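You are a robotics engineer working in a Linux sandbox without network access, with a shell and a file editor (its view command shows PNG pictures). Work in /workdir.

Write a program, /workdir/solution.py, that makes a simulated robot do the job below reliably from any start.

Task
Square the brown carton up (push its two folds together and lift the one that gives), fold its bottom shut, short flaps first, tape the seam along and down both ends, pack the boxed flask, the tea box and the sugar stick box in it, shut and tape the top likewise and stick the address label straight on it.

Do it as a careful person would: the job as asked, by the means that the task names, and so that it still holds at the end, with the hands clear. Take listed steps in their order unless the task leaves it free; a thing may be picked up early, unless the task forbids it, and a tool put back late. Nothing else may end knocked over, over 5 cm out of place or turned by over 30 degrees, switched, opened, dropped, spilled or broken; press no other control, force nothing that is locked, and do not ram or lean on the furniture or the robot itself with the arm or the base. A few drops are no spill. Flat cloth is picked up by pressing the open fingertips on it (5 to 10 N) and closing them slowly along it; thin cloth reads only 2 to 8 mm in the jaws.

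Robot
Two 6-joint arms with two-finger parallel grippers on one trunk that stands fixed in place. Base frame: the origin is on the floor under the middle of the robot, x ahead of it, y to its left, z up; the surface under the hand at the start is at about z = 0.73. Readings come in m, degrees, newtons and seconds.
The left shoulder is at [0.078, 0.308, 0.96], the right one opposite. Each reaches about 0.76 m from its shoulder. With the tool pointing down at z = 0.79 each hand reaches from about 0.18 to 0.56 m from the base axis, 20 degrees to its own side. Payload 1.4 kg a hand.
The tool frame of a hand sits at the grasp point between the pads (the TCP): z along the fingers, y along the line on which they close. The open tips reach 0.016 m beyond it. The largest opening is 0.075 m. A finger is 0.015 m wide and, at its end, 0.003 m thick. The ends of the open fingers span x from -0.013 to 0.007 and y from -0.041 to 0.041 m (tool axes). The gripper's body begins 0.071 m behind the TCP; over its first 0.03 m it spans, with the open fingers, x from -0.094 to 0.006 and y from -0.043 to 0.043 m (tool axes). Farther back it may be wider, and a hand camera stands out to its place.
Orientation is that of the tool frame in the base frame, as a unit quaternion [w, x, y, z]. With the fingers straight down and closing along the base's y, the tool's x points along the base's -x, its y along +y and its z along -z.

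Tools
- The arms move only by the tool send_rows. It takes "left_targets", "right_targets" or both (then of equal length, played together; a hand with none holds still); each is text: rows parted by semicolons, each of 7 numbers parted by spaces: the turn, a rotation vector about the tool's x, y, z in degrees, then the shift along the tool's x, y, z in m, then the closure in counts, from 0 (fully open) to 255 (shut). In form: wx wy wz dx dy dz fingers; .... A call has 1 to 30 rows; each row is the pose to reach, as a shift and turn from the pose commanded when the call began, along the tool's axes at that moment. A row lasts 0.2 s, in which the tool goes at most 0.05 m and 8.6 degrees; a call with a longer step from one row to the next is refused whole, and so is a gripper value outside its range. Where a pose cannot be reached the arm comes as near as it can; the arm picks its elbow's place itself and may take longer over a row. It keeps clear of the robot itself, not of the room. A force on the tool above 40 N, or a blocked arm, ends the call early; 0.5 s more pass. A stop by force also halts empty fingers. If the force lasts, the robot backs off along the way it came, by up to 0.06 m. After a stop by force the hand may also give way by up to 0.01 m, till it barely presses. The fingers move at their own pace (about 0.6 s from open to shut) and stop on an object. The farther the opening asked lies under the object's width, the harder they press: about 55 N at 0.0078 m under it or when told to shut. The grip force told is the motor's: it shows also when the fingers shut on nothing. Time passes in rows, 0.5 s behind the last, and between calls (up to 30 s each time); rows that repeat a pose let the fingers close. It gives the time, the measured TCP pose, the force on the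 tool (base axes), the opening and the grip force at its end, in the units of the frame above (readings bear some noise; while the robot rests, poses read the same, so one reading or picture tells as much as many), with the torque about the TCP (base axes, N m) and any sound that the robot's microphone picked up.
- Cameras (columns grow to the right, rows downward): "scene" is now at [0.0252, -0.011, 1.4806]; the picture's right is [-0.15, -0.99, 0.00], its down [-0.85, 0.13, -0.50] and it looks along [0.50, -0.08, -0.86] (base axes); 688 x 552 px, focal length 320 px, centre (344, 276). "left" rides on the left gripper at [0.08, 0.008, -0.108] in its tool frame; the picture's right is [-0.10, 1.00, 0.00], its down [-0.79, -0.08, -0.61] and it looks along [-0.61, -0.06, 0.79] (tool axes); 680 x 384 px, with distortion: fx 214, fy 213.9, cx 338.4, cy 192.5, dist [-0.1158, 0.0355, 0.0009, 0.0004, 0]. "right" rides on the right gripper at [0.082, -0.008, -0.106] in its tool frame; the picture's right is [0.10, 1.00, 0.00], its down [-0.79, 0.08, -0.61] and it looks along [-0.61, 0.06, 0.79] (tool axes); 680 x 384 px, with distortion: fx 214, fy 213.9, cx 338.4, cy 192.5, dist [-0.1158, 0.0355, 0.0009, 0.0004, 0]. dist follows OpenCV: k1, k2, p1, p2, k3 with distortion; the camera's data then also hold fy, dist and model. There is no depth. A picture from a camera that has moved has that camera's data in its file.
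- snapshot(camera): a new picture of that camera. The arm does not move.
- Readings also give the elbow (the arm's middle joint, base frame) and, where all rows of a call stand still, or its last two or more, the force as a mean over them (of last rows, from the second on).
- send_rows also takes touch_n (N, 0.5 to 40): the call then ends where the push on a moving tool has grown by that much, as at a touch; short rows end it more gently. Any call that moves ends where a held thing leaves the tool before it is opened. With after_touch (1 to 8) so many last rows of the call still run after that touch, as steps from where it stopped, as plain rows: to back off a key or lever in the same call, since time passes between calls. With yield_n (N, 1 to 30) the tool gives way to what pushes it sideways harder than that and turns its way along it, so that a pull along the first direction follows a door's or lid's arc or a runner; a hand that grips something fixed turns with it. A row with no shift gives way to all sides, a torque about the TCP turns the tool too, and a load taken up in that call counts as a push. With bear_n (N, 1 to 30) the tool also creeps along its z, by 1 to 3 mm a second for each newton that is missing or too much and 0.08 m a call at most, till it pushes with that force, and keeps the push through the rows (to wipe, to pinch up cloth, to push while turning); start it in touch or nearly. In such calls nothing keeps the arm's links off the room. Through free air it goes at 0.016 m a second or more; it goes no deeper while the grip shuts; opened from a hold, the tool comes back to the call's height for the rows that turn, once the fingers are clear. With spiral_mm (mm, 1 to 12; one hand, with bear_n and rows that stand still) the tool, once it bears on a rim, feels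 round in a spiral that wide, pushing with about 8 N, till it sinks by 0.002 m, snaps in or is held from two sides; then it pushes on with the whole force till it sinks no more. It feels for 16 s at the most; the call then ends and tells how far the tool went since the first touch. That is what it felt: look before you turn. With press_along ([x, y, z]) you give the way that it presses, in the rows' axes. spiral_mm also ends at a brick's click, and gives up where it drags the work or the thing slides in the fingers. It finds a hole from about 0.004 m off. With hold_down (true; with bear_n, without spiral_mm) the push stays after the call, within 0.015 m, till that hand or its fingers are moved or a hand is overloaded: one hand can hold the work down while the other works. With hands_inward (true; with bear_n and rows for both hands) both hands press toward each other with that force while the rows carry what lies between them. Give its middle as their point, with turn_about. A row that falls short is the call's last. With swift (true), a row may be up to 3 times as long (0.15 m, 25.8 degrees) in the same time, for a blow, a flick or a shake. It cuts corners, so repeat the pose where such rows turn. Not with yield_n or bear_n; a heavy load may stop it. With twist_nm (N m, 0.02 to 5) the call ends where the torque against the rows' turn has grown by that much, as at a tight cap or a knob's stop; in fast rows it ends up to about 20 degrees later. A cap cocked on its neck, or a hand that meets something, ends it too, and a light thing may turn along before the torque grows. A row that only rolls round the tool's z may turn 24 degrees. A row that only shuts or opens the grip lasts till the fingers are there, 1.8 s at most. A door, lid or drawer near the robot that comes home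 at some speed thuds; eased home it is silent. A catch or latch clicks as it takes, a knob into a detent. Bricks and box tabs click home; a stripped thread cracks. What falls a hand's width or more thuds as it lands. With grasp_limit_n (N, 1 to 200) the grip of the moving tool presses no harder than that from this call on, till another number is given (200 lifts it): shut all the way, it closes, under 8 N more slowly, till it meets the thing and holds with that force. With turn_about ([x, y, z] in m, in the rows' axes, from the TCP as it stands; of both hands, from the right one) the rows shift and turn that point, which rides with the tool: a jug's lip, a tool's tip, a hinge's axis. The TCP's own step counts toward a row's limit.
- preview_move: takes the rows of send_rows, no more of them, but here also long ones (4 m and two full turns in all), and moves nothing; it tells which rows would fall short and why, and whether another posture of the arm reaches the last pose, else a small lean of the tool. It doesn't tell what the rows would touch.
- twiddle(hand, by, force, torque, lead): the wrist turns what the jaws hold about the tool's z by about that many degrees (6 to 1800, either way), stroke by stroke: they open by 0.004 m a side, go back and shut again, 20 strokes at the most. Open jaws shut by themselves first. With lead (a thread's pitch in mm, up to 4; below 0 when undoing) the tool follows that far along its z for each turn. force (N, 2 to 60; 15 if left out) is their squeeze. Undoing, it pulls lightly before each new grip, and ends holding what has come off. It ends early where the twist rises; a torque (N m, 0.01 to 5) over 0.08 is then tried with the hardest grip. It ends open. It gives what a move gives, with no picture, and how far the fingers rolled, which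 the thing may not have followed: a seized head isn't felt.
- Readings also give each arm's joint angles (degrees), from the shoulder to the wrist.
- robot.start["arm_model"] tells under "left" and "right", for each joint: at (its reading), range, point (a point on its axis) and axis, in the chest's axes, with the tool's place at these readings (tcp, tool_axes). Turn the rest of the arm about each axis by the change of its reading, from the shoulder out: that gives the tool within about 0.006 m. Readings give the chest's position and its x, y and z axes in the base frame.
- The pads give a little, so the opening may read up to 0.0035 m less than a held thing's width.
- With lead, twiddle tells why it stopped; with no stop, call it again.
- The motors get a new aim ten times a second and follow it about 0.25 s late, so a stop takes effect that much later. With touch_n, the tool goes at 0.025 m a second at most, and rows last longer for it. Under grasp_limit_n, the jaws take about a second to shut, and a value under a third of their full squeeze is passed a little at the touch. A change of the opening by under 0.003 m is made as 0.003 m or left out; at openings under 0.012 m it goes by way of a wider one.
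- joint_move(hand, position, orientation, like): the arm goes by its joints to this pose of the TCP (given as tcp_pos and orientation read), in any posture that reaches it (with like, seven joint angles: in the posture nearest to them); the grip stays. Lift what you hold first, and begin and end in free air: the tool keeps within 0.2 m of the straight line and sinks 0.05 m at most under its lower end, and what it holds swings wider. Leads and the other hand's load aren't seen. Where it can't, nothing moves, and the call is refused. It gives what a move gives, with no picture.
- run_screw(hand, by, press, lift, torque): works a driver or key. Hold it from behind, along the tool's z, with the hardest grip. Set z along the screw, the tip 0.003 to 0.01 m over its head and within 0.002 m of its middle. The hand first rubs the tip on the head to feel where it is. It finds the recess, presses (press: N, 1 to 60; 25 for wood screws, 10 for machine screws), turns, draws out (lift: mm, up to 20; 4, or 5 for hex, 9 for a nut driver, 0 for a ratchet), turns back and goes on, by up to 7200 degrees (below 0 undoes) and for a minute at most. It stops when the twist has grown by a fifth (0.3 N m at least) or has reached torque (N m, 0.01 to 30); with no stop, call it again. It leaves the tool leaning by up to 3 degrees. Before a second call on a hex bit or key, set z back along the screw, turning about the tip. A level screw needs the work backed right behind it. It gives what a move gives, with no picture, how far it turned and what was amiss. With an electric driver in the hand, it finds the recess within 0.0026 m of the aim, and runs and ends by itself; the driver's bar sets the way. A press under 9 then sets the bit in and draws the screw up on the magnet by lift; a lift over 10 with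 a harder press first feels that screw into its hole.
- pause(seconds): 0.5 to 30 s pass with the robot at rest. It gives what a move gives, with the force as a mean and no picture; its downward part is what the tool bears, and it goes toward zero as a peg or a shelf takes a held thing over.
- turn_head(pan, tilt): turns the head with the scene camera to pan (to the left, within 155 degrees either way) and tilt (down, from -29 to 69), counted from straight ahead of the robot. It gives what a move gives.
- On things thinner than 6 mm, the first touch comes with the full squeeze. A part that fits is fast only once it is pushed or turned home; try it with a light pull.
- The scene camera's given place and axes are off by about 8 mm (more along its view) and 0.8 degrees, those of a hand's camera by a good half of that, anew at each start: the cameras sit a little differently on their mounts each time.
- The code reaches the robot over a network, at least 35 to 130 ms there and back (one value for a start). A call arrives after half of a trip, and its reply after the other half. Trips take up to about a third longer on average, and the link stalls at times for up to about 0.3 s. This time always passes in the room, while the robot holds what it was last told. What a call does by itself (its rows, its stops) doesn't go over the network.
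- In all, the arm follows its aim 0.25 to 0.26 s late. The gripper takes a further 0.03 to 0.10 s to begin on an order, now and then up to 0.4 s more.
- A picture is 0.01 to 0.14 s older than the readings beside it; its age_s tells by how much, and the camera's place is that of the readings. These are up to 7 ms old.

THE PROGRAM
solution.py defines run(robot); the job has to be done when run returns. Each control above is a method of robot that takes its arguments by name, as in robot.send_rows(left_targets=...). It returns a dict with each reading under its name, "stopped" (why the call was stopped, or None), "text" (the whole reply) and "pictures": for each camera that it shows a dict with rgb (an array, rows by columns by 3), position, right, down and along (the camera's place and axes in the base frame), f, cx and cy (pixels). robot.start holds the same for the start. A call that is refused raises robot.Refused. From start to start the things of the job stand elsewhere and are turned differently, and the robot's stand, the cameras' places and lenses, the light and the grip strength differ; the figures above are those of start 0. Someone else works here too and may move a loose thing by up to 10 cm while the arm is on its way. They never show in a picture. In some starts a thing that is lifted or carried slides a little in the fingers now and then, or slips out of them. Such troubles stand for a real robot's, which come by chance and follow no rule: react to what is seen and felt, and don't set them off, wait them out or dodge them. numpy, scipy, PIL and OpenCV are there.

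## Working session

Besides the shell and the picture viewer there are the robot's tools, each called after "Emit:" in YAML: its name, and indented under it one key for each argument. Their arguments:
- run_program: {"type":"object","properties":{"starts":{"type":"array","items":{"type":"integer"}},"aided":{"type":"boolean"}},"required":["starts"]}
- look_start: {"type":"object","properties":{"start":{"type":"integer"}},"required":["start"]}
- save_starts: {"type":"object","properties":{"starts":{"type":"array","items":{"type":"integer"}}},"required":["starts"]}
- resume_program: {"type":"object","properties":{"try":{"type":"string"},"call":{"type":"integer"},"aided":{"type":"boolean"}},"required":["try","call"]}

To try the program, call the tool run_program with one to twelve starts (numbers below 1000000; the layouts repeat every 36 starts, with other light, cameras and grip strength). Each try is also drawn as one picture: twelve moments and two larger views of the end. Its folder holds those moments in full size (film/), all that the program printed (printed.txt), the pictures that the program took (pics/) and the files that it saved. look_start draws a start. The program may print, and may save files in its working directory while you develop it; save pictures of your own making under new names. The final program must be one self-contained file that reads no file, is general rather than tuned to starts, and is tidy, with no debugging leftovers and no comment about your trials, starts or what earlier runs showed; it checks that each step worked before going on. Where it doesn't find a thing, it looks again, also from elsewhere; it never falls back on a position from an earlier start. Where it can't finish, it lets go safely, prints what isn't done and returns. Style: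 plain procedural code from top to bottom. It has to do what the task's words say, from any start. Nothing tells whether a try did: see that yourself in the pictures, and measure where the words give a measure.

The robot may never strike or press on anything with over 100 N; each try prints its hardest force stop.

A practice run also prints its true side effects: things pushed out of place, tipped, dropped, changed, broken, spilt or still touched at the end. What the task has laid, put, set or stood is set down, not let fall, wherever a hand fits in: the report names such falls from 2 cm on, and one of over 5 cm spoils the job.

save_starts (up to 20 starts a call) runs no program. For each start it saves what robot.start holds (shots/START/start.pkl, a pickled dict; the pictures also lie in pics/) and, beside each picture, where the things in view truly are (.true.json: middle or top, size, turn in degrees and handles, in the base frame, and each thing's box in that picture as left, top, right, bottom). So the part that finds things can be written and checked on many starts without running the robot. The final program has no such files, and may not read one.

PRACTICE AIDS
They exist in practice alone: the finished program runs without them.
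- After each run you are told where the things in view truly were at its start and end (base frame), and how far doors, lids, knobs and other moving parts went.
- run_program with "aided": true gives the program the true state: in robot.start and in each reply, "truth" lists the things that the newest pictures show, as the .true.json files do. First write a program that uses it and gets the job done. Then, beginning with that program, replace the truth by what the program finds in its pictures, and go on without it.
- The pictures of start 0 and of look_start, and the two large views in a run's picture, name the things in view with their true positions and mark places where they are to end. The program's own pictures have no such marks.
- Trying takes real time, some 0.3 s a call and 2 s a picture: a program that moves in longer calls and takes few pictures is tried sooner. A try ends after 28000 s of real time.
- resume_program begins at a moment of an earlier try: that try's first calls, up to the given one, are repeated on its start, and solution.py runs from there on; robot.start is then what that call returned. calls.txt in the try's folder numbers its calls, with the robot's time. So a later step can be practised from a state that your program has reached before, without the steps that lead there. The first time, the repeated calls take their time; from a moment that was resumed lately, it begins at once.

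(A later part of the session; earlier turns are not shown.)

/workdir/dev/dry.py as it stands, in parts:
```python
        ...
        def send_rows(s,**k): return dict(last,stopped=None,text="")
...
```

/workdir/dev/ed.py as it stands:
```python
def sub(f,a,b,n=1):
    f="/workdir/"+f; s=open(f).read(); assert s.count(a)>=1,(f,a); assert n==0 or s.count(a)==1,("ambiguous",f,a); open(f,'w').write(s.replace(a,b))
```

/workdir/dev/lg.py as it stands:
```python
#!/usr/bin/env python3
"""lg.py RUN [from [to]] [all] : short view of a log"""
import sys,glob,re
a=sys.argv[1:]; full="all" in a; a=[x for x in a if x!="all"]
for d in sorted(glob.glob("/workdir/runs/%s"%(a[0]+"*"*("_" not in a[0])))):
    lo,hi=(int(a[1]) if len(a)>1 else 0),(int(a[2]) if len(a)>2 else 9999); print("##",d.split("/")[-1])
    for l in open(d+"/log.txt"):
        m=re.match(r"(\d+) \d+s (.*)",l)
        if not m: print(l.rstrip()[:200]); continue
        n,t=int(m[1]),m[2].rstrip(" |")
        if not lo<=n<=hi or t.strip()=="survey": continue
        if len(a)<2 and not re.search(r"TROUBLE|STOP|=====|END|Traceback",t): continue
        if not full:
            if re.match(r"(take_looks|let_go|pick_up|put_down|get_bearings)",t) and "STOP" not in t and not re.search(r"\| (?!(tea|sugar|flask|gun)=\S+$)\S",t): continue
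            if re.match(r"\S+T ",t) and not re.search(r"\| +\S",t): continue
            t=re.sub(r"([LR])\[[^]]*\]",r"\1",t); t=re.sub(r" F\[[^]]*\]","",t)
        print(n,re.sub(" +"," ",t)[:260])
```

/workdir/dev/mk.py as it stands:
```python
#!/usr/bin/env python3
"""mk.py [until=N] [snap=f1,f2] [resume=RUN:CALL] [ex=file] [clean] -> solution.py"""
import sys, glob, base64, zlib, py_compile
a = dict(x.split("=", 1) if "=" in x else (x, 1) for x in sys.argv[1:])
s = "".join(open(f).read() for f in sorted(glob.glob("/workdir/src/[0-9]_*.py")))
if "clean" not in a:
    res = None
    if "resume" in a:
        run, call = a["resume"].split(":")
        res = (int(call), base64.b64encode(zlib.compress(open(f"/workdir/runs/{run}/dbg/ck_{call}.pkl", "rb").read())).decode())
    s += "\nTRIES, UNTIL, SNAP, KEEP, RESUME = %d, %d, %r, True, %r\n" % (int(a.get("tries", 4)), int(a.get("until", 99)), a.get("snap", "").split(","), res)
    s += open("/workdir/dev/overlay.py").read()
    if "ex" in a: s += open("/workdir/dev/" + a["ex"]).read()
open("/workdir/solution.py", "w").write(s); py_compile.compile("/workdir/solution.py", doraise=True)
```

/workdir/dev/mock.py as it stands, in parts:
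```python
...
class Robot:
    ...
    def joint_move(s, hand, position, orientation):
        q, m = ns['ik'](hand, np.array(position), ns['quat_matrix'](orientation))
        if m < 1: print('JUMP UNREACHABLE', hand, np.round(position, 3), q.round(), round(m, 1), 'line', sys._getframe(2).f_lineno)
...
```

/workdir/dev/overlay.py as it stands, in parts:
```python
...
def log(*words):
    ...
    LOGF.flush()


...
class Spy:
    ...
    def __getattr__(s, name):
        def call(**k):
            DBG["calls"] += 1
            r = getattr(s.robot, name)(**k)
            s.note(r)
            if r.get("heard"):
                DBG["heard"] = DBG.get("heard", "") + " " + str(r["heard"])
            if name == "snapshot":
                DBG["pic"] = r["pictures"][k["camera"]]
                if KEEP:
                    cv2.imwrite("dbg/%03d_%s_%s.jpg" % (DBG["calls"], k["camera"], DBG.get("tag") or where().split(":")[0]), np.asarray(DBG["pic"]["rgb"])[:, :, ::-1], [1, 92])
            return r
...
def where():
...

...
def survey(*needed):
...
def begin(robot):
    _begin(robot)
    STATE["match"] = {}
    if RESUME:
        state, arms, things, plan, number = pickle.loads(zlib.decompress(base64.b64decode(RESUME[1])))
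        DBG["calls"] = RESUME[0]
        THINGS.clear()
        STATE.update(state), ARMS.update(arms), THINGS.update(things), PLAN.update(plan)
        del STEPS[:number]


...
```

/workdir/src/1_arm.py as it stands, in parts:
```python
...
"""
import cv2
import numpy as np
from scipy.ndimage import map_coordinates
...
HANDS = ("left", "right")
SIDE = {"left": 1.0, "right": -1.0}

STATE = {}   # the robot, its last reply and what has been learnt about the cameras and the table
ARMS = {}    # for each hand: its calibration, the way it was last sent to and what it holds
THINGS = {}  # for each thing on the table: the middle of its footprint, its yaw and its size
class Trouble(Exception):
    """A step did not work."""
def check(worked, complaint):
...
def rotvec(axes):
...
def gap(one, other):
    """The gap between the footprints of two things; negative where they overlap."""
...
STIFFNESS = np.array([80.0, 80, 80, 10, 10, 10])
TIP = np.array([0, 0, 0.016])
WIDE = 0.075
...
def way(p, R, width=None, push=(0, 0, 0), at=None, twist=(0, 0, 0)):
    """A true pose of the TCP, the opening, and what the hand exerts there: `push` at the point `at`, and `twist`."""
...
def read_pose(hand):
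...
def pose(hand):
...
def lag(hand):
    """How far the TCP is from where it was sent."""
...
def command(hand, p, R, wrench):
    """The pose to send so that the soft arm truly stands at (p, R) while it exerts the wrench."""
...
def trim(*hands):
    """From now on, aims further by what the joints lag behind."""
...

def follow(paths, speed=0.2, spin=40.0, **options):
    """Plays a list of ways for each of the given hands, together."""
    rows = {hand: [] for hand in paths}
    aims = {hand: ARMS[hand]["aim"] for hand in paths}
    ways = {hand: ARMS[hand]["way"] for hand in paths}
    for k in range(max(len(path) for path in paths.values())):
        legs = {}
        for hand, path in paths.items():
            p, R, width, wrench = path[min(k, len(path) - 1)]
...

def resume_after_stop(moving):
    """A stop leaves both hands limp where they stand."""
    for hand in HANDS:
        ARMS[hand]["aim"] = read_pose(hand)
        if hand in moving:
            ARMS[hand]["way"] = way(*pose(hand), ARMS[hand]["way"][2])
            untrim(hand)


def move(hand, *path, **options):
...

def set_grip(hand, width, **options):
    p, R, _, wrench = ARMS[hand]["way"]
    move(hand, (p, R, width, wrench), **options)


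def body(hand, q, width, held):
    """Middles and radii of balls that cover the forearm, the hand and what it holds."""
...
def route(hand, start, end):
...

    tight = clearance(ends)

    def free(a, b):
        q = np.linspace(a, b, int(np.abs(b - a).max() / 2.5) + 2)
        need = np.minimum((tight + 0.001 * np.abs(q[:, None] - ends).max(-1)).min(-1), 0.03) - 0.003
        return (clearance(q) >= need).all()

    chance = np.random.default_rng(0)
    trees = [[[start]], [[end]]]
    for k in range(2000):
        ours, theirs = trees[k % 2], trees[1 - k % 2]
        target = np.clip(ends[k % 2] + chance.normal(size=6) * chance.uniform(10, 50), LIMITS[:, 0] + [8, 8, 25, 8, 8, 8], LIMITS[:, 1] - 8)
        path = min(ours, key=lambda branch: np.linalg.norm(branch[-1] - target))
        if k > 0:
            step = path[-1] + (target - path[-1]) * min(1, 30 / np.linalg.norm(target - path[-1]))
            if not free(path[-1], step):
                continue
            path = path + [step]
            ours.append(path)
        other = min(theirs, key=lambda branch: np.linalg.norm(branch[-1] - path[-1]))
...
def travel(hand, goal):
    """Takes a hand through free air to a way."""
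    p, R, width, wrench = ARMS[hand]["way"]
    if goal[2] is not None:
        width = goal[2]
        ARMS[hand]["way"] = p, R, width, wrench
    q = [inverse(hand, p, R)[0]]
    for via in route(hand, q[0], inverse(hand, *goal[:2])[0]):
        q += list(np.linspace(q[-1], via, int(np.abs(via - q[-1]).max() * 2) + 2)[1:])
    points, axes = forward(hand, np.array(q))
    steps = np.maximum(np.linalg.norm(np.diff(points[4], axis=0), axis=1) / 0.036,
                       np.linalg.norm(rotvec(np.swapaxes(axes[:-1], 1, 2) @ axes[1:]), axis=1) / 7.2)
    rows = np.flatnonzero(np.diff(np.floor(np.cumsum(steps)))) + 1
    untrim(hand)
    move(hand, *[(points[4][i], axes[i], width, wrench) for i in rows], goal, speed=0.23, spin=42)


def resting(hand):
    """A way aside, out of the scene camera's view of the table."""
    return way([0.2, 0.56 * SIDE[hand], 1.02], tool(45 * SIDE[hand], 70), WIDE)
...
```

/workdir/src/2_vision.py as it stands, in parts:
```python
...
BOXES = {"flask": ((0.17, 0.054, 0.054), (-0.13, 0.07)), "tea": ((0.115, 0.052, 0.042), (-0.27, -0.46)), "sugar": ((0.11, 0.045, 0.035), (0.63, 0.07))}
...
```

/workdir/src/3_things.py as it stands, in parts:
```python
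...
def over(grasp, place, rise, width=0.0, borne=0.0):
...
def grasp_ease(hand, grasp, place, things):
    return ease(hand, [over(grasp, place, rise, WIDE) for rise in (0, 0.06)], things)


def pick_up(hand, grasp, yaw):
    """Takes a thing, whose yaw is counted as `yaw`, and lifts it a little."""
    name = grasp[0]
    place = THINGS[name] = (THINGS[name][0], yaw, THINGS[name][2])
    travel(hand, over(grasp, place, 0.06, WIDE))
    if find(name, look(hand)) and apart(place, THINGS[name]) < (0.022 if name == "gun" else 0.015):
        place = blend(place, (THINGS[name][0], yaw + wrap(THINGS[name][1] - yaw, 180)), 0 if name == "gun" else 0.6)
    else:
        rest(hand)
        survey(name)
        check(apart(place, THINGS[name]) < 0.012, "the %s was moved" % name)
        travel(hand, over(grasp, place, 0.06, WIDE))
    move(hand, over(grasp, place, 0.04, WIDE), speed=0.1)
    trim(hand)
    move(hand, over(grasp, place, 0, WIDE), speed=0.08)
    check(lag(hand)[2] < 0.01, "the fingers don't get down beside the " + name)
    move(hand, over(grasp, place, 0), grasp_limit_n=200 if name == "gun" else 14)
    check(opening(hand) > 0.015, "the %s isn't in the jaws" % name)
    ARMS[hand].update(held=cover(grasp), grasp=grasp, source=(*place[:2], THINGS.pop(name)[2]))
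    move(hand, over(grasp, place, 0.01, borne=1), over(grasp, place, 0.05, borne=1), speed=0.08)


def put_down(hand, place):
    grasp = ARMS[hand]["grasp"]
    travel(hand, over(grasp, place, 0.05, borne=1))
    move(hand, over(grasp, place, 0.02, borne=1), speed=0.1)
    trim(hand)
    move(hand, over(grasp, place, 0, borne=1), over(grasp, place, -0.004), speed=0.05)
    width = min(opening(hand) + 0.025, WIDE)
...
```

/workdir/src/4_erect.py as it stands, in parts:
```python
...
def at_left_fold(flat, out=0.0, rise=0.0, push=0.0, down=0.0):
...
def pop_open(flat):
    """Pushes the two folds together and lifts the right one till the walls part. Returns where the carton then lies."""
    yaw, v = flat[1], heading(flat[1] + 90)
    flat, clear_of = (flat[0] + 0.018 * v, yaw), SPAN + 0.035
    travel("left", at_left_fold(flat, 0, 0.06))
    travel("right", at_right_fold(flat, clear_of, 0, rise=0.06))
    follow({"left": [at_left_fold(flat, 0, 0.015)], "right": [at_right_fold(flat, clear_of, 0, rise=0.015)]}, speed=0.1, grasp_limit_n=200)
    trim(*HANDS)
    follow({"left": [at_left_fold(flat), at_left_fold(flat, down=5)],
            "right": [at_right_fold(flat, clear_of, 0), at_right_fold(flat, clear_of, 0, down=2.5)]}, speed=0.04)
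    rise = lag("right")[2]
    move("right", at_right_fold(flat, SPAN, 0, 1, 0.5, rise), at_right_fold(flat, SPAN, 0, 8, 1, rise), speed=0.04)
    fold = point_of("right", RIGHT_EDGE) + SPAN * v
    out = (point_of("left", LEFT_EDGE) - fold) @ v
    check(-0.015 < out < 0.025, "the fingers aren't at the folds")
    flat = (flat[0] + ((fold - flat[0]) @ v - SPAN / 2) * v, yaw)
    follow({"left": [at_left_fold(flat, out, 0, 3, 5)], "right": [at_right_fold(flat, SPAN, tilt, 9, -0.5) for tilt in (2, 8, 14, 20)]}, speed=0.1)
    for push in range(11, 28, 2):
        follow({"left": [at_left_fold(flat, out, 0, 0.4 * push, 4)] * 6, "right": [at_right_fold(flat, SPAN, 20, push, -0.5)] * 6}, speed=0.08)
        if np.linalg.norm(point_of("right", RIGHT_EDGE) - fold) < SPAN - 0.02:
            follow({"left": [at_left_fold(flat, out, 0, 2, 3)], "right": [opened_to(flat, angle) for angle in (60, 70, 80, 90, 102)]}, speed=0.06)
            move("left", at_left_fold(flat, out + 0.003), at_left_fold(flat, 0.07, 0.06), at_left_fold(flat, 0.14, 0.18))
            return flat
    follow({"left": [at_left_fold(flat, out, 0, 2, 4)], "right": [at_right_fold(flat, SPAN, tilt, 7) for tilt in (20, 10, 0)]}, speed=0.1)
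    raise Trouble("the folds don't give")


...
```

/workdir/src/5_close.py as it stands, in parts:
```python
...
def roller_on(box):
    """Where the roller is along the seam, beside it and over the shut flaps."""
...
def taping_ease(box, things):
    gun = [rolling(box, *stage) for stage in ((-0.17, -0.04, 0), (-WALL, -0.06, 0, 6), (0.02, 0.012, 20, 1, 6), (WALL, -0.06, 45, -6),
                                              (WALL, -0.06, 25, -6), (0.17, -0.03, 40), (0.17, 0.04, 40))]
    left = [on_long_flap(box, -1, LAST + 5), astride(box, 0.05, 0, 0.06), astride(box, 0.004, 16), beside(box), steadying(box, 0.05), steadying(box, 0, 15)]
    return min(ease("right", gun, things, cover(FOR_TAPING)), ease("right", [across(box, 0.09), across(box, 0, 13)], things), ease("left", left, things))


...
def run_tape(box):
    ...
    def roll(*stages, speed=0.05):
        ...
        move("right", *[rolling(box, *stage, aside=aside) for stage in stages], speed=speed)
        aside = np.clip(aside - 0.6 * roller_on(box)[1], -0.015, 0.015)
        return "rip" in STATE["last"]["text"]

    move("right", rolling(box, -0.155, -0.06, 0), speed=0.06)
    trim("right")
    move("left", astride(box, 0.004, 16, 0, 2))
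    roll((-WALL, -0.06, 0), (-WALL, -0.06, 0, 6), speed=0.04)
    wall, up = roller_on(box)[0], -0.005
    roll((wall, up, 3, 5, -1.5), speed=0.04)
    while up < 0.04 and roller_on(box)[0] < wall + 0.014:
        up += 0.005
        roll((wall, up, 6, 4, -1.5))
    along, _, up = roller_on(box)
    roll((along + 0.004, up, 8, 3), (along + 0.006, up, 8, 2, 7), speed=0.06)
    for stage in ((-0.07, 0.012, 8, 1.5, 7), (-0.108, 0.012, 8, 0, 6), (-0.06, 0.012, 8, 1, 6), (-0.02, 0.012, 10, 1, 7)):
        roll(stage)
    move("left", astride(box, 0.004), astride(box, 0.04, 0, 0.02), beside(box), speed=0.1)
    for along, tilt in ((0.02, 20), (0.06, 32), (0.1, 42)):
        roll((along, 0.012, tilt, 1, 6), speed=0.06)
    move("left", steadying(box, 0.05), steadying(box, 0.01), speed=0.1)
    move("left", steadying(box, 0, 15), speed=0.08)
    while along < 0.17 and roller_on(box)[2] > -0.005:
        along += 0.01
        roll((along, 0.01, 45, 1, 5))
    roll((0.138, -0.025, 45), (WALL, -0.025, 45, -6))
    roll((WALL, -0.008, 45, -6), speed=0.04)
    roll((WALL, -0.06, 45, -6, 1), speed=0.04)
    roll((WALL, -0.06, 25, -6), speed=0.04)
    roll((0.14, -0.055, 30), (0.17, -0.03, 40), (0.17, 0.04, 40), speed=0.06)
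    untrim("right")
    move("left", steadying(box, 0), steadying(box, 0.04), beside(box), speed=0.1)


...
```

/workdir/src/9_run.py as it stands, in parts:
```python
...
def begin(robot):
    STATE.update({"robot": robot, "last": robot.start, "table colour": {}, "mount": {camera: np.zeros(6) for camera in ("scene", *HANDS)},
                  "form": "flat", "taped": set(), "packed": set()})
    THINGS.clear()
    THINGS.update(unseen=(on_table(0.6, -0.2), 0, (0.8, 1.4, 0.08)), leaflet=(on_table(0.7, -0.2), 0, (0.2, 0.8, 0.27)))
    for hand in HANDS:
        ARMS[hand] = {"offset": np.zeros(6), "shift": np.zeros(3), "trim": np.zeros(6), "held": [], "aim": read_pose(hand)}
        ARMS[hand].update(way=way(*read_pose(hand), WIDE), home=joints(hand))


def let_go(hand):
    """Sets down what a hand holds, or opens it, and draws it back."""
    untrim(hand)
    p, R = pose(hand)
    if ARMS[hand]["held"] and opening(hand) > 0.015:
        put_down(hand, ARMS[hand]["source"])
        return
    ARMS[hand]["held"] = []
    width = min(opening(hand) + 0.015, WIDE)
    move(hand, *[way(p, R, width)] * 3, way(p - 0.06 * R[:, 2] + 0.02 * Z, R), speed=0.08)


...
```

View /workdir/v/a.png

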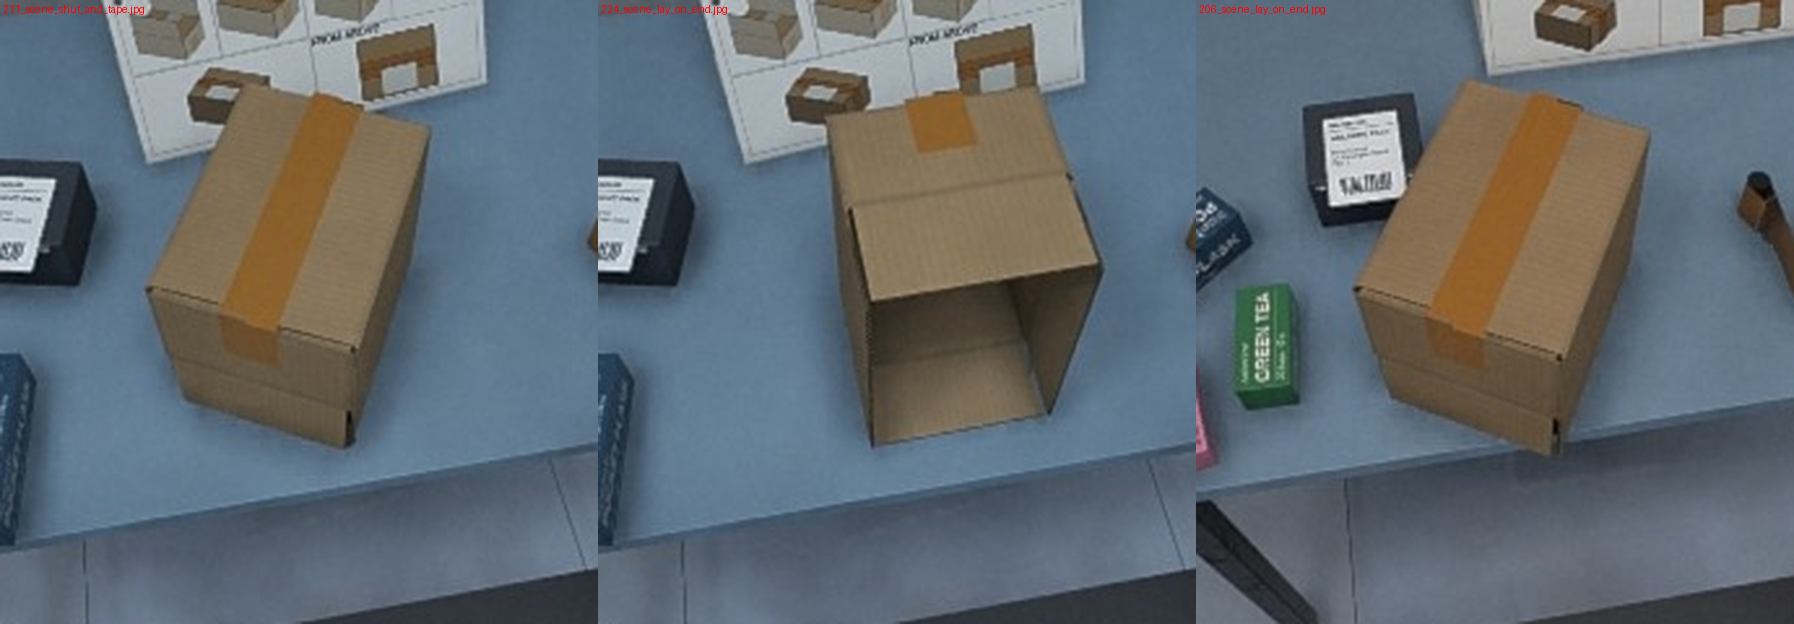

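```bash
cd /workdir
python3 - <<'EOF'
import sys; sys.path.insert(0,'dev')
from ed import sub
s=open('src/1_arm.py').read()
a,b=s.index('def follow('),s.index('def resume_after_stop')
s=s[:a]+'''def rows_for(paths, speed, spin):
    """Rows that take the hands along their paths: the number of the way that each leads to, and each hand's aim."""
    rows, aims = [], {hand: ARMS[hand]["aim"] for hand in paths}
    for k, ways in enumerate(zip(*paths.values())):
        legs = {}
        for hand, (p, R, _, wrench) in zip(paths, ways):
            (p0, R0), (p1, R1) = aims[hand], command(hand, p, R, wrench)
            legs[hand], aims[hand] = (p0, R0, p1 - p0, rotvec(R0.T @ R1)), (p1, R1)
        seconds = max(max(np.linalg.norm(shift) / speed, np.linalg.norm(swing) / spin) for _, _, shift, swing in legs.values())
        count = max(1, int(np.ceil(seconds / 0.2 - 1e-6)))
        for part in np.arange(1, count + 1) / count:
            rows.append((k, {hand: (p0 + shift * part, R0 @ Rotation.from_rotvec(swing * part, degrees=True).as_matrix())
                             for hand, (p0, R0, shift, swing) in legs.items()}))
    return rows


def follow(paths, speed=0.2, spin=40.0, **options):
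    """Plays equally long lists of ways for the given hands, together. A way that falls short is left for the next one."""
    paths = {hand: [(p, R, ARMS[hand]["way"][2] if width is None else width, wrench) for p, R, width, wrench in path] for hand, path in paths.items()}
    rows = rows_for(paths, speed, spin)
    while rows:
        count = int(np.ceil(len(rows) / np.ceil(len(rows) / 30)))
        chunk, rows, texts = rows[:count], rows[count:], {}
        for hand, path in paths.items():
            p0, R0 = ARMS[hand]["aim"]
            texts[hand + "_targets"] = "; ".join("%.3f %.3f %.3f %.5f %.5f %.5f %d" % (
                *rotvec(R0.T @ aims[hand][1]), *(R0.T @ (aims[hand][0] - p0)), round(255 * (1 - path[k][2] / WIDE))) for k, aims in chunk)
        STATE["last"] = STATE["robot"].send_rows(**texts, **options)
        short = {hand: re.match(r"row (\\d+)", STATE["last"].get(hand + FELL_SHORT, "")) for hand in paths}
        k, aims = chunk[min([int(found[1]) for found in short.values() if found] + [count]) - 1]
        for hand, path in paths.items():
            ARMS[hand].update(way=path[k], aim=aims[hand])
        if STATE["last"]["stopped"]:
            resume_after_stop(paths)
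            raise Trouble(STATE["last"]["stopped"])
        if any(short.values()):
            for hand in paths:
                if short[hand]:
                    ARMS[hand].update(aim=command(hand, *pose(hand), paths[hand][k][3]), adrift=True)
                paths[hand] = paths[hand][k + 1:]
            rows = rows_for(paths, speed, spin)


def settle(hand):
    """After a stop or a short row the hand's aim is known only roughly. A joint move, in free air, sets it anew."""
    p, R = ARMS[hand]["aim"]
    STATE["last"] = STATE["robot"].joint_move(hand=hand, position=p.tolist(), orientation=np.roll(Rotation.from_matrix(R).as_quat(), 1).tolist(),
                                              like=list(STATE["last"][hand + "_joint angles"]))
    ARMS[hand]["adrift"] = False


'''+s[b:]
open('src/1_arm.py','w').write(s)
sub('src/1_arm.py','import cv2\n','import re\n\nimport cv2\n')
sub('src/1_arm.py','TIP = np','FELL_SHORT = " hand out of reach, approached as far as the arm can"\nTIP = np')
sub('src/1_arm.py','''        ARMS[hand]["aim"] = read_pose(hand)
        if hand in moving''','''        ARMS[hand].update(aim=read_pose(hand), adrift=True)
        if hand in moving''')
sub('src/1_arm.py','''goal, speed=0.23, spin=42)
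''','''goal, speed=0.23, spin=42)
    check(np.linalg.norm(lag(hand)) < 0.04, "the %s hand doesn't get there" % hand)
    if ARMS[hand]["adrift"]:
        settle(hand)
''')
sub('src/1_arm.py','''    chance = np.random.default_rng(0)
    trees''','''    trees''')
sub('src/1_arm.py','''ends[k % 2] + chance.normal(size=6) * chance.uniform(10, 50)''','''ends[k % 2] + CHANCE.normal(size=6) * CHANCE.uniform(10, 50)''')
sub('src/1_arm.py','''STATE = {} ''','''CHANCE = np.random.default_rng(0)

STATE = {} ''')
sub('src/1_arm.py','''SIDE = {"left": 1.0, "right": -1.0}

CHANCE''','''SIDE = {"left": 1.0, "right": -1.0}
CHANCE''')
sub('src/1_arm.py','''def set_grip(hand, width, **options):
    p, R, _, wrench = ARMS[hand]["way"]
    move(hand, (p, R, width, wrench), **options)


''','')
sub('src/9_run.py','''"held": [], "aim": read_pose(hand)}''','''"held": [], "aim": read_pose(hand), "adrift": False}''')
# unequal paths
sub('src/4_erect.py','''follow({"left": [at_left_fold(flat, out, 0, 3, 5)], "right"''','''follow({"left": [at_left_fold(flat, out, 0, 3, 5)] * 4, "right"''')
sub('src/4_erect.py','''follow({"left": [at_left_fold(flat, out, 0, 2, 3)], "right"''','''follow({"left": [at_left_fold(flat, out, 0, 2, 3)] * 5, "right"''')
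sub('src/4_erect.py','''follow({"left": [at_left_fold(flat, out, 0, 2, 4)], "right"''','''follow({"left": [at_left_fold(flat, out, 0, 2, 4)] * 3, "right"''')
# taping
sub('src/5_close.py','''roller_on(box)[0], -0.005
''','''roller_on(box)[0], -0.01
''')
sub('src/5_close.py','''    roll((along + 0.004, up, 8, 3), (along + 0.006, up, 8, 2, 7), speed=0.06)
    for stage in ((-0.07, 0.012, 8, 1.5, 7), (-0.108, 0.012, 8, 0, 6), (-0.06, 0.012, 8, 1, 6), (-0.02, 0.012, 10, 1, 7)):''','''    roll((max(along - 0.004, -0.112), up, 8, 1, 1), (max(along - 0.004, -0.112), 0.012, 8, 0.5, 7), speed=0.06)
    for stage in ((-0.114, 0.012, 8, 0, 6), (-0.06, 0.012, 8, 1, 6), (-0.02, 0.012, 10, 1, 7)):''')
sub('src/5_close.py','''    roll((0.14, -0.055, 30), (0.17, -0.03, 40), (0.17, 0.04, 40), speed=0.06)''','''    roll((0.145, -0.055, 27), (0.16, -0.03, 25), (0.16, 0.04, 15), speed=0.06)''')
sub('src/5_close.py','''(0.17, -0.03, 40), (0.17, 0.04, 40))]''','''(0.14, 0.01, 45), (0.16, 0.04, 15))]''')
# put down
sub('src/3_things.py','''over(grasp, place, 0.05, borne=1), speed=0.08)


def put_down(hand, place):
    grasp = ARMS[hand]["grasp"]
    travel(hand, over(grasp, place, 0.05, borne=1))
    move(hand, over(grasp, place, 0.02, borne=1), speed=0.1)
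    trim(hand)
''','''over(grasp, place, 0.075, borne=1), speed=0.08)
    survey()


def vacant(place, size):
    return all(gap((*place[:2], size), THINGS[name]) > 0.003 for name in BOXES if name in THINGS)


def put_down(hand, place):
    grasp = ARMS[hand]["grasp"]
    travel(hand, over(grasp, place, 0.075, borne=1))
    survey()
    check(vacant(place, ARMS[hand]["source"][2]), "something lies where the %s is to go" % grasp[0])
    trim(hand)
    move(hand, over(grasp, place, 0.015, borne=1), speed=0.08)
    if lag(hand)[2] > 0.012:
        move(hand, over(grasp, place, 0.075, borne=1), speed=0.08)
        raise Trouble("the %s doesn't get down to the table" % grasp[0])
''')
sub('src/3_things.py','''for rise in (0, 0.06)], things)''','''for rise in (0, 0.075)], things)''')
sub('dev/overlay.py','''STATE.update(state), ARMS.update(arms), THINGS''','''STATE.update(state), [ARMS[h].update(arms[h]) for h in HANDS], THINGS''')
sub('dev/overlay.py','''            if r.get("heard"):''','''            for key in r:
                if "out of reach" in key:
                    log("SHORT", where(), key[:5], r[key][:110])
            if r.get("heard"):''')
sub('dev/lg.py','TROUBLE|STOP|','TROUBLE|STOP|SHORT|')
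EOF
grep -n "follow({" src/*.py | grep -v '\] \* ' | cut -c1-200
```

```text
src/1_arm.py:285:    follow({hand: path}, **options)
src/1_arm.py:289:    follow({hand: [make(hand) for make in makers] for hand in HANDS}, **options)
src/4_erect.py:52:    follow({"left": [at_left_fold(flat, 0, 0.015)], "right": [at_right_fold(flat, clear_of, 0, rise=0.015)]}, speed=0.1, grasp_limit_n=200)
src/4_erect.py:54:    follow({"left": [at_left_fold(flat), at_left_fold(flat, down=5)],
src/5_close.py:111:    follow({"right": [on_far_flap(box, 0.022), on_far_flap(box, 0.016, 7)],
src/5_close.py:138:    follow({"right": [across(box, 0.02), across(box, 0.016, 8)],
src/5_close.py:144:    follow({"left": [astride(box, 0.004), astride(box, 0.004, 15)], "right": [across(box, 0, 13), across(box, 0)]}, speed=0.05)
```

```bash
cd /workdir && python3 - <<'EOF'
import sys; sys.path.insert(0,'dev')
from ed import sub
sub('src/9_run.py','way(p - 0.06 * R[:, 2] + 0.02 * Z, R)','way(p - 0.06 * R[:, 2] + 0.02 * Z, R, width)')
EOF
python3 dev/mk.py tries=1 resume=094_start22:139
```

```text
(no output)
```

Emit:
resume_program:
  try: "094_start22"
  call: 139
  aided: true

```text
start 22: the program ran to its end; ended at 811 s after 253 calls; force stops 0; side effects: none; picture: runs/097_start22/film.png
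truly, at the start (base frame, m): brown carton middle [0.445, -0.163, 0.732], turned -85.0 degrees; boxed flask middle [0.38, 0.192, 0.757], turned -95.0 degrees; brown carton inside top [0.401, -0.167, 0.818], turned -85.0 degrees; tea box middle [0.498, 0.166, 0.751], turned -114.0 degrees; sugar stick box middle [0.627, 0.003, 0.747], turned 144.0 degrees; address label middle [0.614, 0.207, 0.805], turned -104.0 degrees; brown carton left bottom flap middle [0.353, -0.136, 0.739], turned to 0.0 degrees (shut 90.0, open 0.0); brown carton front bottom flap middle [0.352, -0.171, 0.732], turned to 0.0 degrees (shut 90.0, open 0.0); brown carton left wall middle [0.442, -0.128, 0.739], turned to 2.0 degrees (shut 90.0, open 0.0); brown carton back bottom flap middle [0.366, -0.34, 0.742], turned to 0.0 degrees (shut 90.0, open 0.0); brown carton left top flap middle [0.532, -0.12, 0.739], turned to 0.0 degrees (shut 90.0, open 0.0); brown carton back wall middle [0.459, -0.332, 0.742], turned to 178.0 degrees (shut 90.0, open 0.0); brown carton front top flap middle [0.539, -0.155, 0.732], turned to 0.0 degrees (shut 90.0, open 0.0); brown carton back top flap middle [0.553, -0.324, 0.742], turned to 0.0 degrees (shut 90.0, open 0.0)
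truly, at the end (base frame, m): brown carton middle [0.431, -0.118, 0.782], turned 135.0 degrees; brown carton inside top [0.492, -0.057, 0.738], turned 135.0 degrees; sugar stick box middle [0.497, -0.142, 0.755], turned -43.0 degrees; address label middle [0.614, 0.207, 0.805], turned -104.0 degrees; red tape gun middle [0.429, -0.502, 0.759], turned 65.0 degrees
truly, parts that move: brown carton left bottom flap turns from 90 (shut) to 0 (open) degrees: 0 at the start, -0.9 to 107.8 on the way, 89.8 at the end; brown carton front bottom flap turns from 90 (shut) to 0 (open) degrees: 0 at the start, -3.4 to 90.3 on the way, 90.1 at the end; brown carton left wall turns from 90 (shut) to 0 (open) degrees: 2 at the start, 2 to 110.7 on the way, 87.7 at the end; brown carton back bottom flap turns from 90 (shut) to 0 (open) degrees: 0 at the start, -6.4 to 90.3 on the way, 90.2 at the end; brown carton left top flap turns from 90 (shut) to 0 (open) degrees: 0 at the start, -2.4 to 115.2 on the way, 90 at the end; brown carton back wall turns from 90 (shut) to 0 (open) degrees: 178 at the start, 69.3 to 178 on the way, 92.2 at the end; brown carton front top flap turns from 90 (shut) to 0 (open) degrees: 0 at the start, -1.5 to 90.3 on the way, 90.3 at the end; brown carton back top flap turns from 90 (shut) to 0 (open) degrees: 0 at the start, -1.4 to 90.3 on the way, 90.3 at the end
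shutting and taping the top: the left hand doesn't get there
drawing the left hand back: the left hand doesn't get there
drawing the left hand back: the left hand doesn't get there
Not done: shutting and taping the top, putting the gun back, sticking the label on
```

```bash
cd /workdir && python3 dev/lg.py 097_start22 176 400 | cut -c1-175
```

```text
## 097_start22
178  survey [feeder 0.13 ] [flask 0.78 [391,241] -8 err [-1,1] 0] [leaflet 0.79 [848,-126] 7] [sugar 0.37 ] [tea 0.65 [418,373] 95 err [-1,3] 0]
180 take_gun:1311T |L e[-10,-1,-6] r2 o43.4 |R e[-3,1,-1] r0 o21.8 | gun=[669,-170,1026,118,91]
181 run_tape:1332 |L e[-10,-1,-6] r2 o43.4 |R e[1,0,-5] r1 o21.8 | gun=[660,-165,1001,148,90]
182 run_tape:1334 |L e[-2,1,-6] r1 o43.7 |R e[1,1,-6] r1 o21.8 | in=[484,-61,911,-30,0]
183 run_tape:1335 |L e[-1,2,-6] r1 o43.7 |R e[-2,1,2] r0 o21.8 | gun=[644,-158,1009,46,91]
184 run_tape:1337 |L e[-2,3,-6] r1 o43.7 |R e[-1,-1,3] r0 o21.8 | in=[480,-60,914,-30,0] gun=[635,-154,1062,-11,91] rip,rip
185 run_tape:1340 |L e[-1,2,-6] r1 o43.7 |R e[-23,18,7] r7 o21.8 | gun=[599,-125,1072,71,91]
186 run_tape:1342 |L e[-1,2,-6] r1 o43.7 |R e[-7,3,-10] r3 o21.8 | gun=[569,-118,1076,-28,90] snap,rip
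187 run_tape:1344 |L e[-1,2,-6] r1 o43.7 |R e[-10,4,-10] r3 o21.8 | gun=[593,-126,1076,-31,90] rip
188 run_tape:1344 |L e[-1,2,-6] r1 o43.7 |R e[-5,1,-9] r3 o21.8 | gun=[553,-105,1076,-33,90] rip
189 run_tape:1344 |L e[-1,2,-6] r1 o43.7 |R e[-6,1,-8] r3 o21.8 | gun=[513,-82,1078,-29,90] rip
190 run_tape:1345 |L e[-1,0,0] r0 o0.0 |R e[-6,1,-9] r3 o21.8
191 run_tape:1347 |R e[-6,1,-6] r3 o21.8 | gun=[455,-47,1081,-29,90] rip
192 run_tape:1347 |R e[-5,1,-4] r2 o21.8 | gun=[394,-12,1078,-28,90] rip
193 run_tape:1347 |R e[-5,1,-2] r2 o21.8 | gun=[336,19,1070,-27,90] rip
194 run_tape:1348 |L e[2,-2,2] r0 o0.0 |R e[-5,1,-2] r2 o21.8
195 run_tape:1349 |L e[0,1,5] r1 o0.0 |R e[-5,1,-2] r2 o21.8
196 run_tape:1352 |L e[0,1,5] r1 o0.0 |R e[-11,1,-20] r5 o21.8 | gun=[311,27,1044,-30,87]
197 run_tape:1353 |L e[0,1,5] r1 o0.0 |R e[5,-9,1] r2 o21.8 | gun=[306,36,1033,-29,90] rip
198 run_tape:1354 |L e[0,1,5] r1 o0.0 |R e[4,-9,-5] r2 o21.8 | gun=[306,36,1043,-30,89]
199 run_tape:1355 |L e[0,1,5] r1 o0.0 |R e[5,-8,-1] r2 o21.8 | gun=[308,39,996,-29,90] rip
200 run_tape:1356 |L e[1,1,5] r1 o0.0 |R e[2,-2,8] r2 o21.8 | gun=[350,19,1019,-27,92] snap
201 run_tape:1357 |L e[1,1,5] r1 o0.0 |R e[-2,-1,1] r1 o21.8 | gun=[344,10,1113,-29,90]
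202 run_tape:1359 |L e[1,-4,-1] r1 o0.0 |R e[-2,-1,1] r1 o21.8
205  survey [feeder 0.28 ] [sugar 0.76 [565,355] 97 err [-2,3] -1]
212  carton shut_and_tape:1378 bottom up 0.87 [484,-66] 62 shear -5 [90,90,90,94] err [1,-3] 2
212 ===== 6 laying the carton on its end real 473s
213  survey [feeder 0.67 [636,200] -10]
214  carton prepare:1661 bottom up 0.86 [485,-66] 62 shear -3 [90,91,91,94] err [2,-3] 2
214  plan gun=[420,-500]65(0.8) shut upright=[435,-190]5(0.8) tape upright=[510,-50]49(0.8) pack=[420,-60]35(0.8) on end=[430,-110]0(0.8) 0.1s
215  carton lay_on_end:1091 bottom up 0.86 [485,-66] 62 shear -3 [89,91,92,94] err [2,-3] 2
218 lay_on_end:1098 |L e[1,0,2] r1 o74.5 |R e[-2,-2,-1] r0 o75.0
219 lay_on_end:1100 |L e[-3,1,-1] r1 o75.0 |R e[4,4,7] r2 o75.0 | in=[486,-64,911,-29,0]
220 lay_on_end:1101 |L e[-3,-3,-1] r1 o75.0 |R e[1,4,-2] r0 o75.0 | in=[532,-112,885,-20,0]
221 lay_on_end:1102 |L e[-2,-4,12] r1 o75.0 |R e[4,2,5] r1 o75.0 | in=[527,-107,857,91,0]
222 lay_on_end:1104 |L e[0,-1,-4] r0 o74.5 |R e[0,0,2] r0 o75.0
225  carton lay_on_end:1107 on end 0.85 [446,-107] -0 shear -1 [0,0,0,0] in [527,-107,857] 91
225 ===== 7 standing the carton upright real 501s
227  carton prepare:1661 on end 0.86 [446,-107] -0 shear -1 [0,0,0,0] in [527,-107,857] 91
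227  plan 0.0s
228  carton stand_up:1049 on end 0.86 [446,-107] -0 shear -1 [0,0,0,0] in [527,-107,857] 91
230 stand_up:1056 |R e[0,0,1] r1 o14.3 | C=[533,-193,862,175,88]
231 stand_up:1057 |R e[2,0,3] r1 o3.1 | C=[518,-194,860,178,88]
232 stand_up:1059 |R e[1,1,2] r1 o3.1 | C=[331,-87,832,123,88]
233 stand_up:1060 |R e[1,1,5] r1 o3.1 | C=[341,-100,805,124,89] lt=11
234 stand_up:1062 |R e[0,-1,4] r1 o74.8 | in=[396,-49,738,127,0] lt=1
236  carton stand_up:1065 upright 0.86 [396,-48] 38 shear 0 [3,2,6,5] err [0,1] 1
236 ===== 8 packing the flask real 529s
238  carton prepare:1661 upright 0.86 [396,-48] 37 shear 1 [3,4,7,5] err [0,1] 0
238  plan 0.0s
239  carton pack:1426 upright 0.86 [396,-48] 37 shear 1 [4,4,6,4] err [0,1] 0
241  find [flask 0.73 [398,237] -8 err [6,-3] -0]
246  survey [feeder 0.61 [644,188] 19 err [5,-13] 33] [sugar 0.36 ] [tea 0.64 [415,389] 92 err [-4,19] -3]
247  carton pack:1429 upright 0.86 [396,-48] 37 shear 1 [3,4,6,4] err [0,1] 0
248 pack:1434T |L e[0,-2,5] r1 o53.2 | flask=[405,-60,995,-52,1]
249 pack:1435 |L e[1,-2,2] r0 o53.2 | flask=[406,-61,967,-52,0]
250 pack:1437 |L e[1,1,3] r1 o53.2 | flask=[433,-38,836,-52,22]
251 pack:1438 |L e[0,1,4] r1 o53.2 | flask=[446,-29,782,-53,22]
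252 pack:1440 |L e[-2,4,2] r1 o53.2 | flask=[443,-26,772,-53,22]
253 pack:1445 |L e[-2,4,-8] r1 o60.2 | flask=[447,-22,764,-53,0]
254 pack:1446 |L e[-1,1,0] r0 o39.2
255 ===== 9 packing the tea real 571s
256  survey [feeder 0.68 [640,200] -9] [sugar 0.81 [565,355] 97 err [-2,3] -1] [tea 0.74 [417,371] 96 err [-2,1] 1]
257  carton prepare:1661 upright 0.84 [396,-47] 38 shear 1 [4,4,6,4] err [-1,1] -0
257  plan 0.0s
258  carton pack:1426 upright 0.84 [396,-47] 38 shear 1 [4,5,6,5] err [-1,1] -0
260  find [tea 0.90 [416,373] 95 err [-3,3] 0]
265  survey [feeder 0.67 [633,200] -11 err [-6,-1] 3]
266  carton pack:1429 upright 0.84 [396,-47] 38 shear 1 [4,4,6,5] err [-1,1] -0
267 pack:1434T |L e[2,2,4] r1 o51.0 | tea=[397,-44,987,-51,2]
268 pack:1435 |L e[-1,1,-2] r0 o51.0 | tea=[395,-44,957,-51,1]
269 pack:1437 |L e[4,-4,7] r1 o51.0 | tea=[388,-59,830,-51,15]
270 pack:1438 |L e[-2,-6,4] r1 o51.0 | tea=[397,-51,773,-52,15]
271 pack:1440 |L e[-3,-4,3] r1 o51.0 | tea=[396,-49,764,-52,15]
272 pack:1445 |L e[-1,1,-5] r1 o58.0 | tea=[398,-49,758,-57,0]
273 pack:1446 |L e[-2,-1,-5] r1 o40.0
274 ===== 10 packing the sugar real 608s
276  carton prepare:1661 upright 0.84 [396,-48] 37 shear 1 [5,4,6,5] err [-1,2] 0
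276  plan 0.0s
277  carton pack:1426 upright 0.84 [396,-48] 37 shear 1 [4,4,6,5] err [-1,2] 0
279  find [sugar 0.83 [563,347] -83 err [-4,-5] -1]
284  survey [feeder 0.68 [633,201] -12 err [-6,0] 2]
285  carton pack:1429 upright 0.84 [397,-48] 37 shear 1 [4,4,6,5] err [0,2] 0
286 pack:1434T |L e[-2,1,-1] r0 o44.2 | sugar=[426,-86,982,-52,5]
287 pack:1435 |L e[0,1,-3] r1 o44.2 | sugar=[427,-87,954,-52,4]
288 pack:1437 |L e[-1,-1,7] r1 o44.2 | sugar=[388,-119,830,-51,20]
289 pack:1438 |L e[3,-5,11] r2 o44.2 | sugar=[392,-124,779,-51,20]
290 pack:1440 |L e[5,-8,15] r3 o44.2 | sugar=[394,-128,774,-51,21]
291 pack:1445 |L e[-3,-1,-3] r0 o51.2 | tea=[396,-40,758,-54,0] sugar=[392,-133,755,-51,0]
292 pack:1446 |L e[2,1,7] r1 o39.2
293 ===== 11 folding the top's short flaps real 642s
294  survey [feeder 0.68 [639,200] -10]
295  carton prepare:1661 upright 0.84 [396,-48] 37 shear 1 [4,3,6,4] err [-1,2] 0
295  plan 0.0s
296  carton fold_short_flaps:1181 upright 0.84 [397,-48] 37 shear 1 [4,3,6,5] err [0,2] 0
299 fold_short_flaps:1192 |L e[0,-1,1] r1 o59.9 |R e[2,0,4] r0 o59.6
300 fold_short_flaps:1193 |L e[-1,2,-1] r1 o3.4 |R e[0,0,2] r0 o3.1
301 fold_short_flaps:1195 |L e[0,12,-3] r2 o3.4 |R e[1,3,0] r1 o3.1 | C=[349,-191,783,95,90] flask=[494,-188,764,-85,0] tea=[440,-175,758,-86,0] sugar=[387,-252,755,-83,0] lt=
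302 fold_short_flaps:1197 |L e[-1,1,-1] r0 o40.3 |R e[1,0,-2] r0 o40.0
303 fold_short_flaps:1198 |L e[0,-1,3] r0 o75.0 |R e[1,1,4] r0 o75.0
304 fold_short_flaps:1199 |L e[3,-6,1] r1 o75.0 |R e[0,2,2] r1 o75.0 | flask=[495,-192,764,-85,0] lt=84 rt=88
305 fold_short_flaps:1200 |L e[-2,6,-3] r2 o75.0 |R e[0,-2,0] r1 o75.0 | lt=115 rt=115
306 fold_short_flaps:1202 |L e[1,-2,-4] r0 o75.0 |R e[1,-1,-3] r1 o75.0 | lt=59 rt=60
306 ===== 12 shutting and taping the top real 675s
307  carton fold_long_flaps:1208 upright 0.77 [436,-179] 5 shear 2 [62,-2,62,5]
310 fold_long_flaps:1211 |R e[-1,-1,2] r1 o0.3
311 fold_long_flaps:1213 |R e[-2,6,1] r1 o0.3 | C=[349,-197,782,95,90] tea=[439,-180,758,-85,0] sugar=[387,-258,755,-82,0] lt=91 rt=98
312 fold_long_flaps:1216 |L e[-1,1,2] r0 o60.2 |R e[-2,6,1] r2 o0.3
313 fold_long_flaps:1217 |L e[-3,0,2] r1 o2.8 |R e[-2,6,1] r1 o0.3 | kt=0
314 fold_long_flaps:1219 |L e[-2,1,-2] r1 o2.8 |R e[-1,6,1] r1 o0.3 | kt=51
315 fold_long_flaps:1221 |L e[-7,-4,-1] r1 o2.8 |R e[1,1,-2] r1 o0.3 | C=[343,-204,782,95,90] flask=[487,-202,764,-85,0] tea=[431,-189,758,-86,0] sugar=[378,-265,755,-83,0] lt
316 fold_long_flaps:1222 |L e[-4,-4,-2] r2 o2.8 | kt=71
317 fold_long_flaps:1224 |L e[-5,-5,-2] r2 o2.8 |R e[0,0,2] r0 o0.3
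318 fold_long_flaps:1225 |L e[-5,-4,-2] r2 o2.8 |R e[-4,-4,-2] r2 o0.3
319 fold_long_flaps:1227 |L e[-2,-1,-6] r1 o13.7 |R e[-4,-4,-2] r2 o0.3
320 fold_long_flaps:1228 |R e[-7,-4,-9] r3 o0.3 | kt=88 lt=89
321  carton fold_long_flaps:1229 upright 0.75 [429,-195] 6 shear -1 [91,-2,90,86]
322 fold_long_flaps:1230 |L e[-2,2,-1] r0 o59.4 |R e[-7,-4,-10] r3 o0.3
323 fold_long_flaps:1232 |L e[-1,0,0] r1 o2.8 |R e[-8,-4,-9] r3 o0.3
324 fold_long_flaps:1234 |L e[-1,-1,1] r0 o2.5 |R e[-8,-5,-10] r3 o0.6 | ft=70
325 fold_long_flaps:1236 |L e[-1,-1,1] r0 o2.5 |R e[2,-2,-2] r1 o0.3 | kt=82
326 hold_shut:1245 |L e[-10,-7,-2] r3 o2.5 | flask=[541,-26,764,-45,0] in=[493,-59,738,135,0] tea=[489,-52,758,-45,0] sugar=[498,-144,755,-43,0] kt=89 ft=77
327  carton hold_shut:1248 upright 0.81 [481,-54] 46 shear 1 [90,75,90,88] err [-12,5] 1
329 hold_shut:1250 |L e[-10,-7,-2] r3 o2.5 |R e[-1,1,4] r0 o0.3
330 hold_shut:1252 |L e[-10,-5,-2] r3 o2.5 |R e[0,-1,-4] r0 o0.3 | ft=72
331 hold_shut:1254 |L e[0,0,-3] r1 o13.7 |R e[0,0,-3] r0 o0.3
332 hold_shut:1255 |R e[1,0,6] r1 o0.3
333  carton hold_shut:1256 upright 0.85 [490,-57] 47 shear -0 [90,75,90,90] err [-2,0] 2
334 hold_shut:1257 |L e[1,0,6] r1 o43.7 |R e[1,0,6] r1 o0.3
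335 hold_shut:1258 |L e[-13,1,-8] r3 o43.7 |R e[2,0,11] r1 o0.3 | ft=89
336 hold_shut:1260 |L e[-13,1,-7] r3 o43.7 |R e[-1,-1,-4] r1 o0.3
338  carton hold_shut:1263 upright 0.82 [484,-50] 44 shear 2 [90,90,91,90] err [-8,7] -1
340  find [gun 0.75 [415,-503] 66 err [-7,2] 1]
345  survey [feeder 0.34 ]
346 take_gun:1311T |L e[-13,1,-7] r3 o43.7 |R e[0,0,-7] r1 o21.8 | gun=[639,-207,935,131,90]
347 run_tape:1332 |L e[-13,1,-7] r3 o43.7 |R e[-1,1,-5] r1 o21.8 | gun=[627,-196,916,135,90]
348 run_tape:1334 |L e[-7,-4,-7] r2 o43.7 |R e[-1,0,-5] r1 o21.8
349 run_tape:1335 |L e[-5,0,-8] r1 o43.7 |R e[0,-1,4] r1 o21.8 | gun=[618,-188,927,4,91] rip,snap,rip
350 run_tape:1337 |L e[-5,0,-8] r1 o43.7 |R e[-11,16,14] r4 o21.8 | gun=[601,-159,988,46,93] rip,rip
351 run_tape:1342 |L e[-5,0,-8] r1 o43.7 |R e[-4,3,-9] r3 o21.8 | gun=[573,-147,992,-43,90] rip
352 run_tape:1344 |L e[-5,0,-8] r1 o43.7 |R e[-6,0,-9] r3 o21.8 | gun=[576,-148,992,-48,90]
353 run_tape:1344 |L e[-5,0,-8] r1 o43.7 |R e[-4,0,-8] r2 o21.8 | gun=[546,-110,993,-48,90] rip
354 run_tape:1344 |L e[-5,0,-8] r1 o43.7 |R e[-4,1,-7] r2 o21.8 | gun=[515,-77,994,-48,90] rip
355 run_tape:1345 |L e[-3,0,0] r0 o0.0 |R e[-4,1,-7] r2 o21.8
356 run_tape:1347 |R e[-4,1,-5] r2 o21.8 | gun=[469,-27,997,-44,90] rip
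357 run_tape:1347 |R e[-4,1,-3] r2 o21.8 | gun=[417,23,993,-44,90] rip
358 run_tape:1347 |R e[-4,0,-2] r2 o21.8 | gun=[371,67,986,-43,91] rip
359 run_tape:1348 |L e[2,1,25] r0 o0.0 |R e[-4,0,-2] r2 o21.8
360 run_tape:1349 |L e[2,1,36] r0 o0.0 |R e[-4,0,-2] r2 o21.8
361 run_tape:1352 |L e[2,1,36] r0 o0.0 |R e[9,-13,6] r5 o21.8
362 run_tape:1352 |L e[2,1,36] r0 o0.0 |R e[17,-19,6] r5 o21.8
363 run_tape:1352 |L e[2,1,36] r0 o0.0 |R e[25,-25,6] r5 o21.8
364 run_tape:1352 |L e[2,1,36] r0 o0.0 |R e[33,-32,6] r5 o21.8
365 run_tape:1352 |L e[2,1,36] r0 o0.0 |R e[40,-38,6] r5 o21.8
366 run_tape:1352 |L e[2,1,36] r0 o0.0 |R e[48,-45,6] r5 o21.8
367 run_tape:1352 |L e[2,1,36] r0 o0.0 |R e[56,-51,6] r5 o21.8
369 run_tape:1353 |L e[2,1,36] r0 o0.0 |R e[19,-31,7] r12 o21.8 | gun=[356,55,966,-52,88]
370 run_tape:1354 |L e[2,1,36] r0 o0.0 |R e[17,-38,-13] r15 o21.8 | gun=[367,62,963,-54,85]
371 run_tape:1355 |L e[2,1,36] r0 o0.0 |R e[20,-33,23] r16 o22.4 | gun=[370,66,954,-54,87]
372 run_tape:1356 |L e[16,1,39] r4 o0.0 |R e[26,-22,40] r16 o23.0 | gun=[414,38,984,-52,90] rip,rip
373 run_tape:1357 |L e[5,2,35] r1 o0.0 |R e[-29,23,-112] r10 o21.8 | gun=[349,70,922,-68,79] rip,snap
374 run_tape:1359 |L e[22,-26,53] r17 o0.0 |R e[-29,23,-112] r10 o21.8
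378  survey [feeder 0.26 ] gun=[426,-502,835,66,2]
383 TROUBLE shut_and_tape:1377 the left hand doesn't get there
387 TROUBLE stand_back:1701 the left hand doesn't get there
391 TROUBLE stand_back:1701 the left hand doesn't get there
392 END real 912s
```

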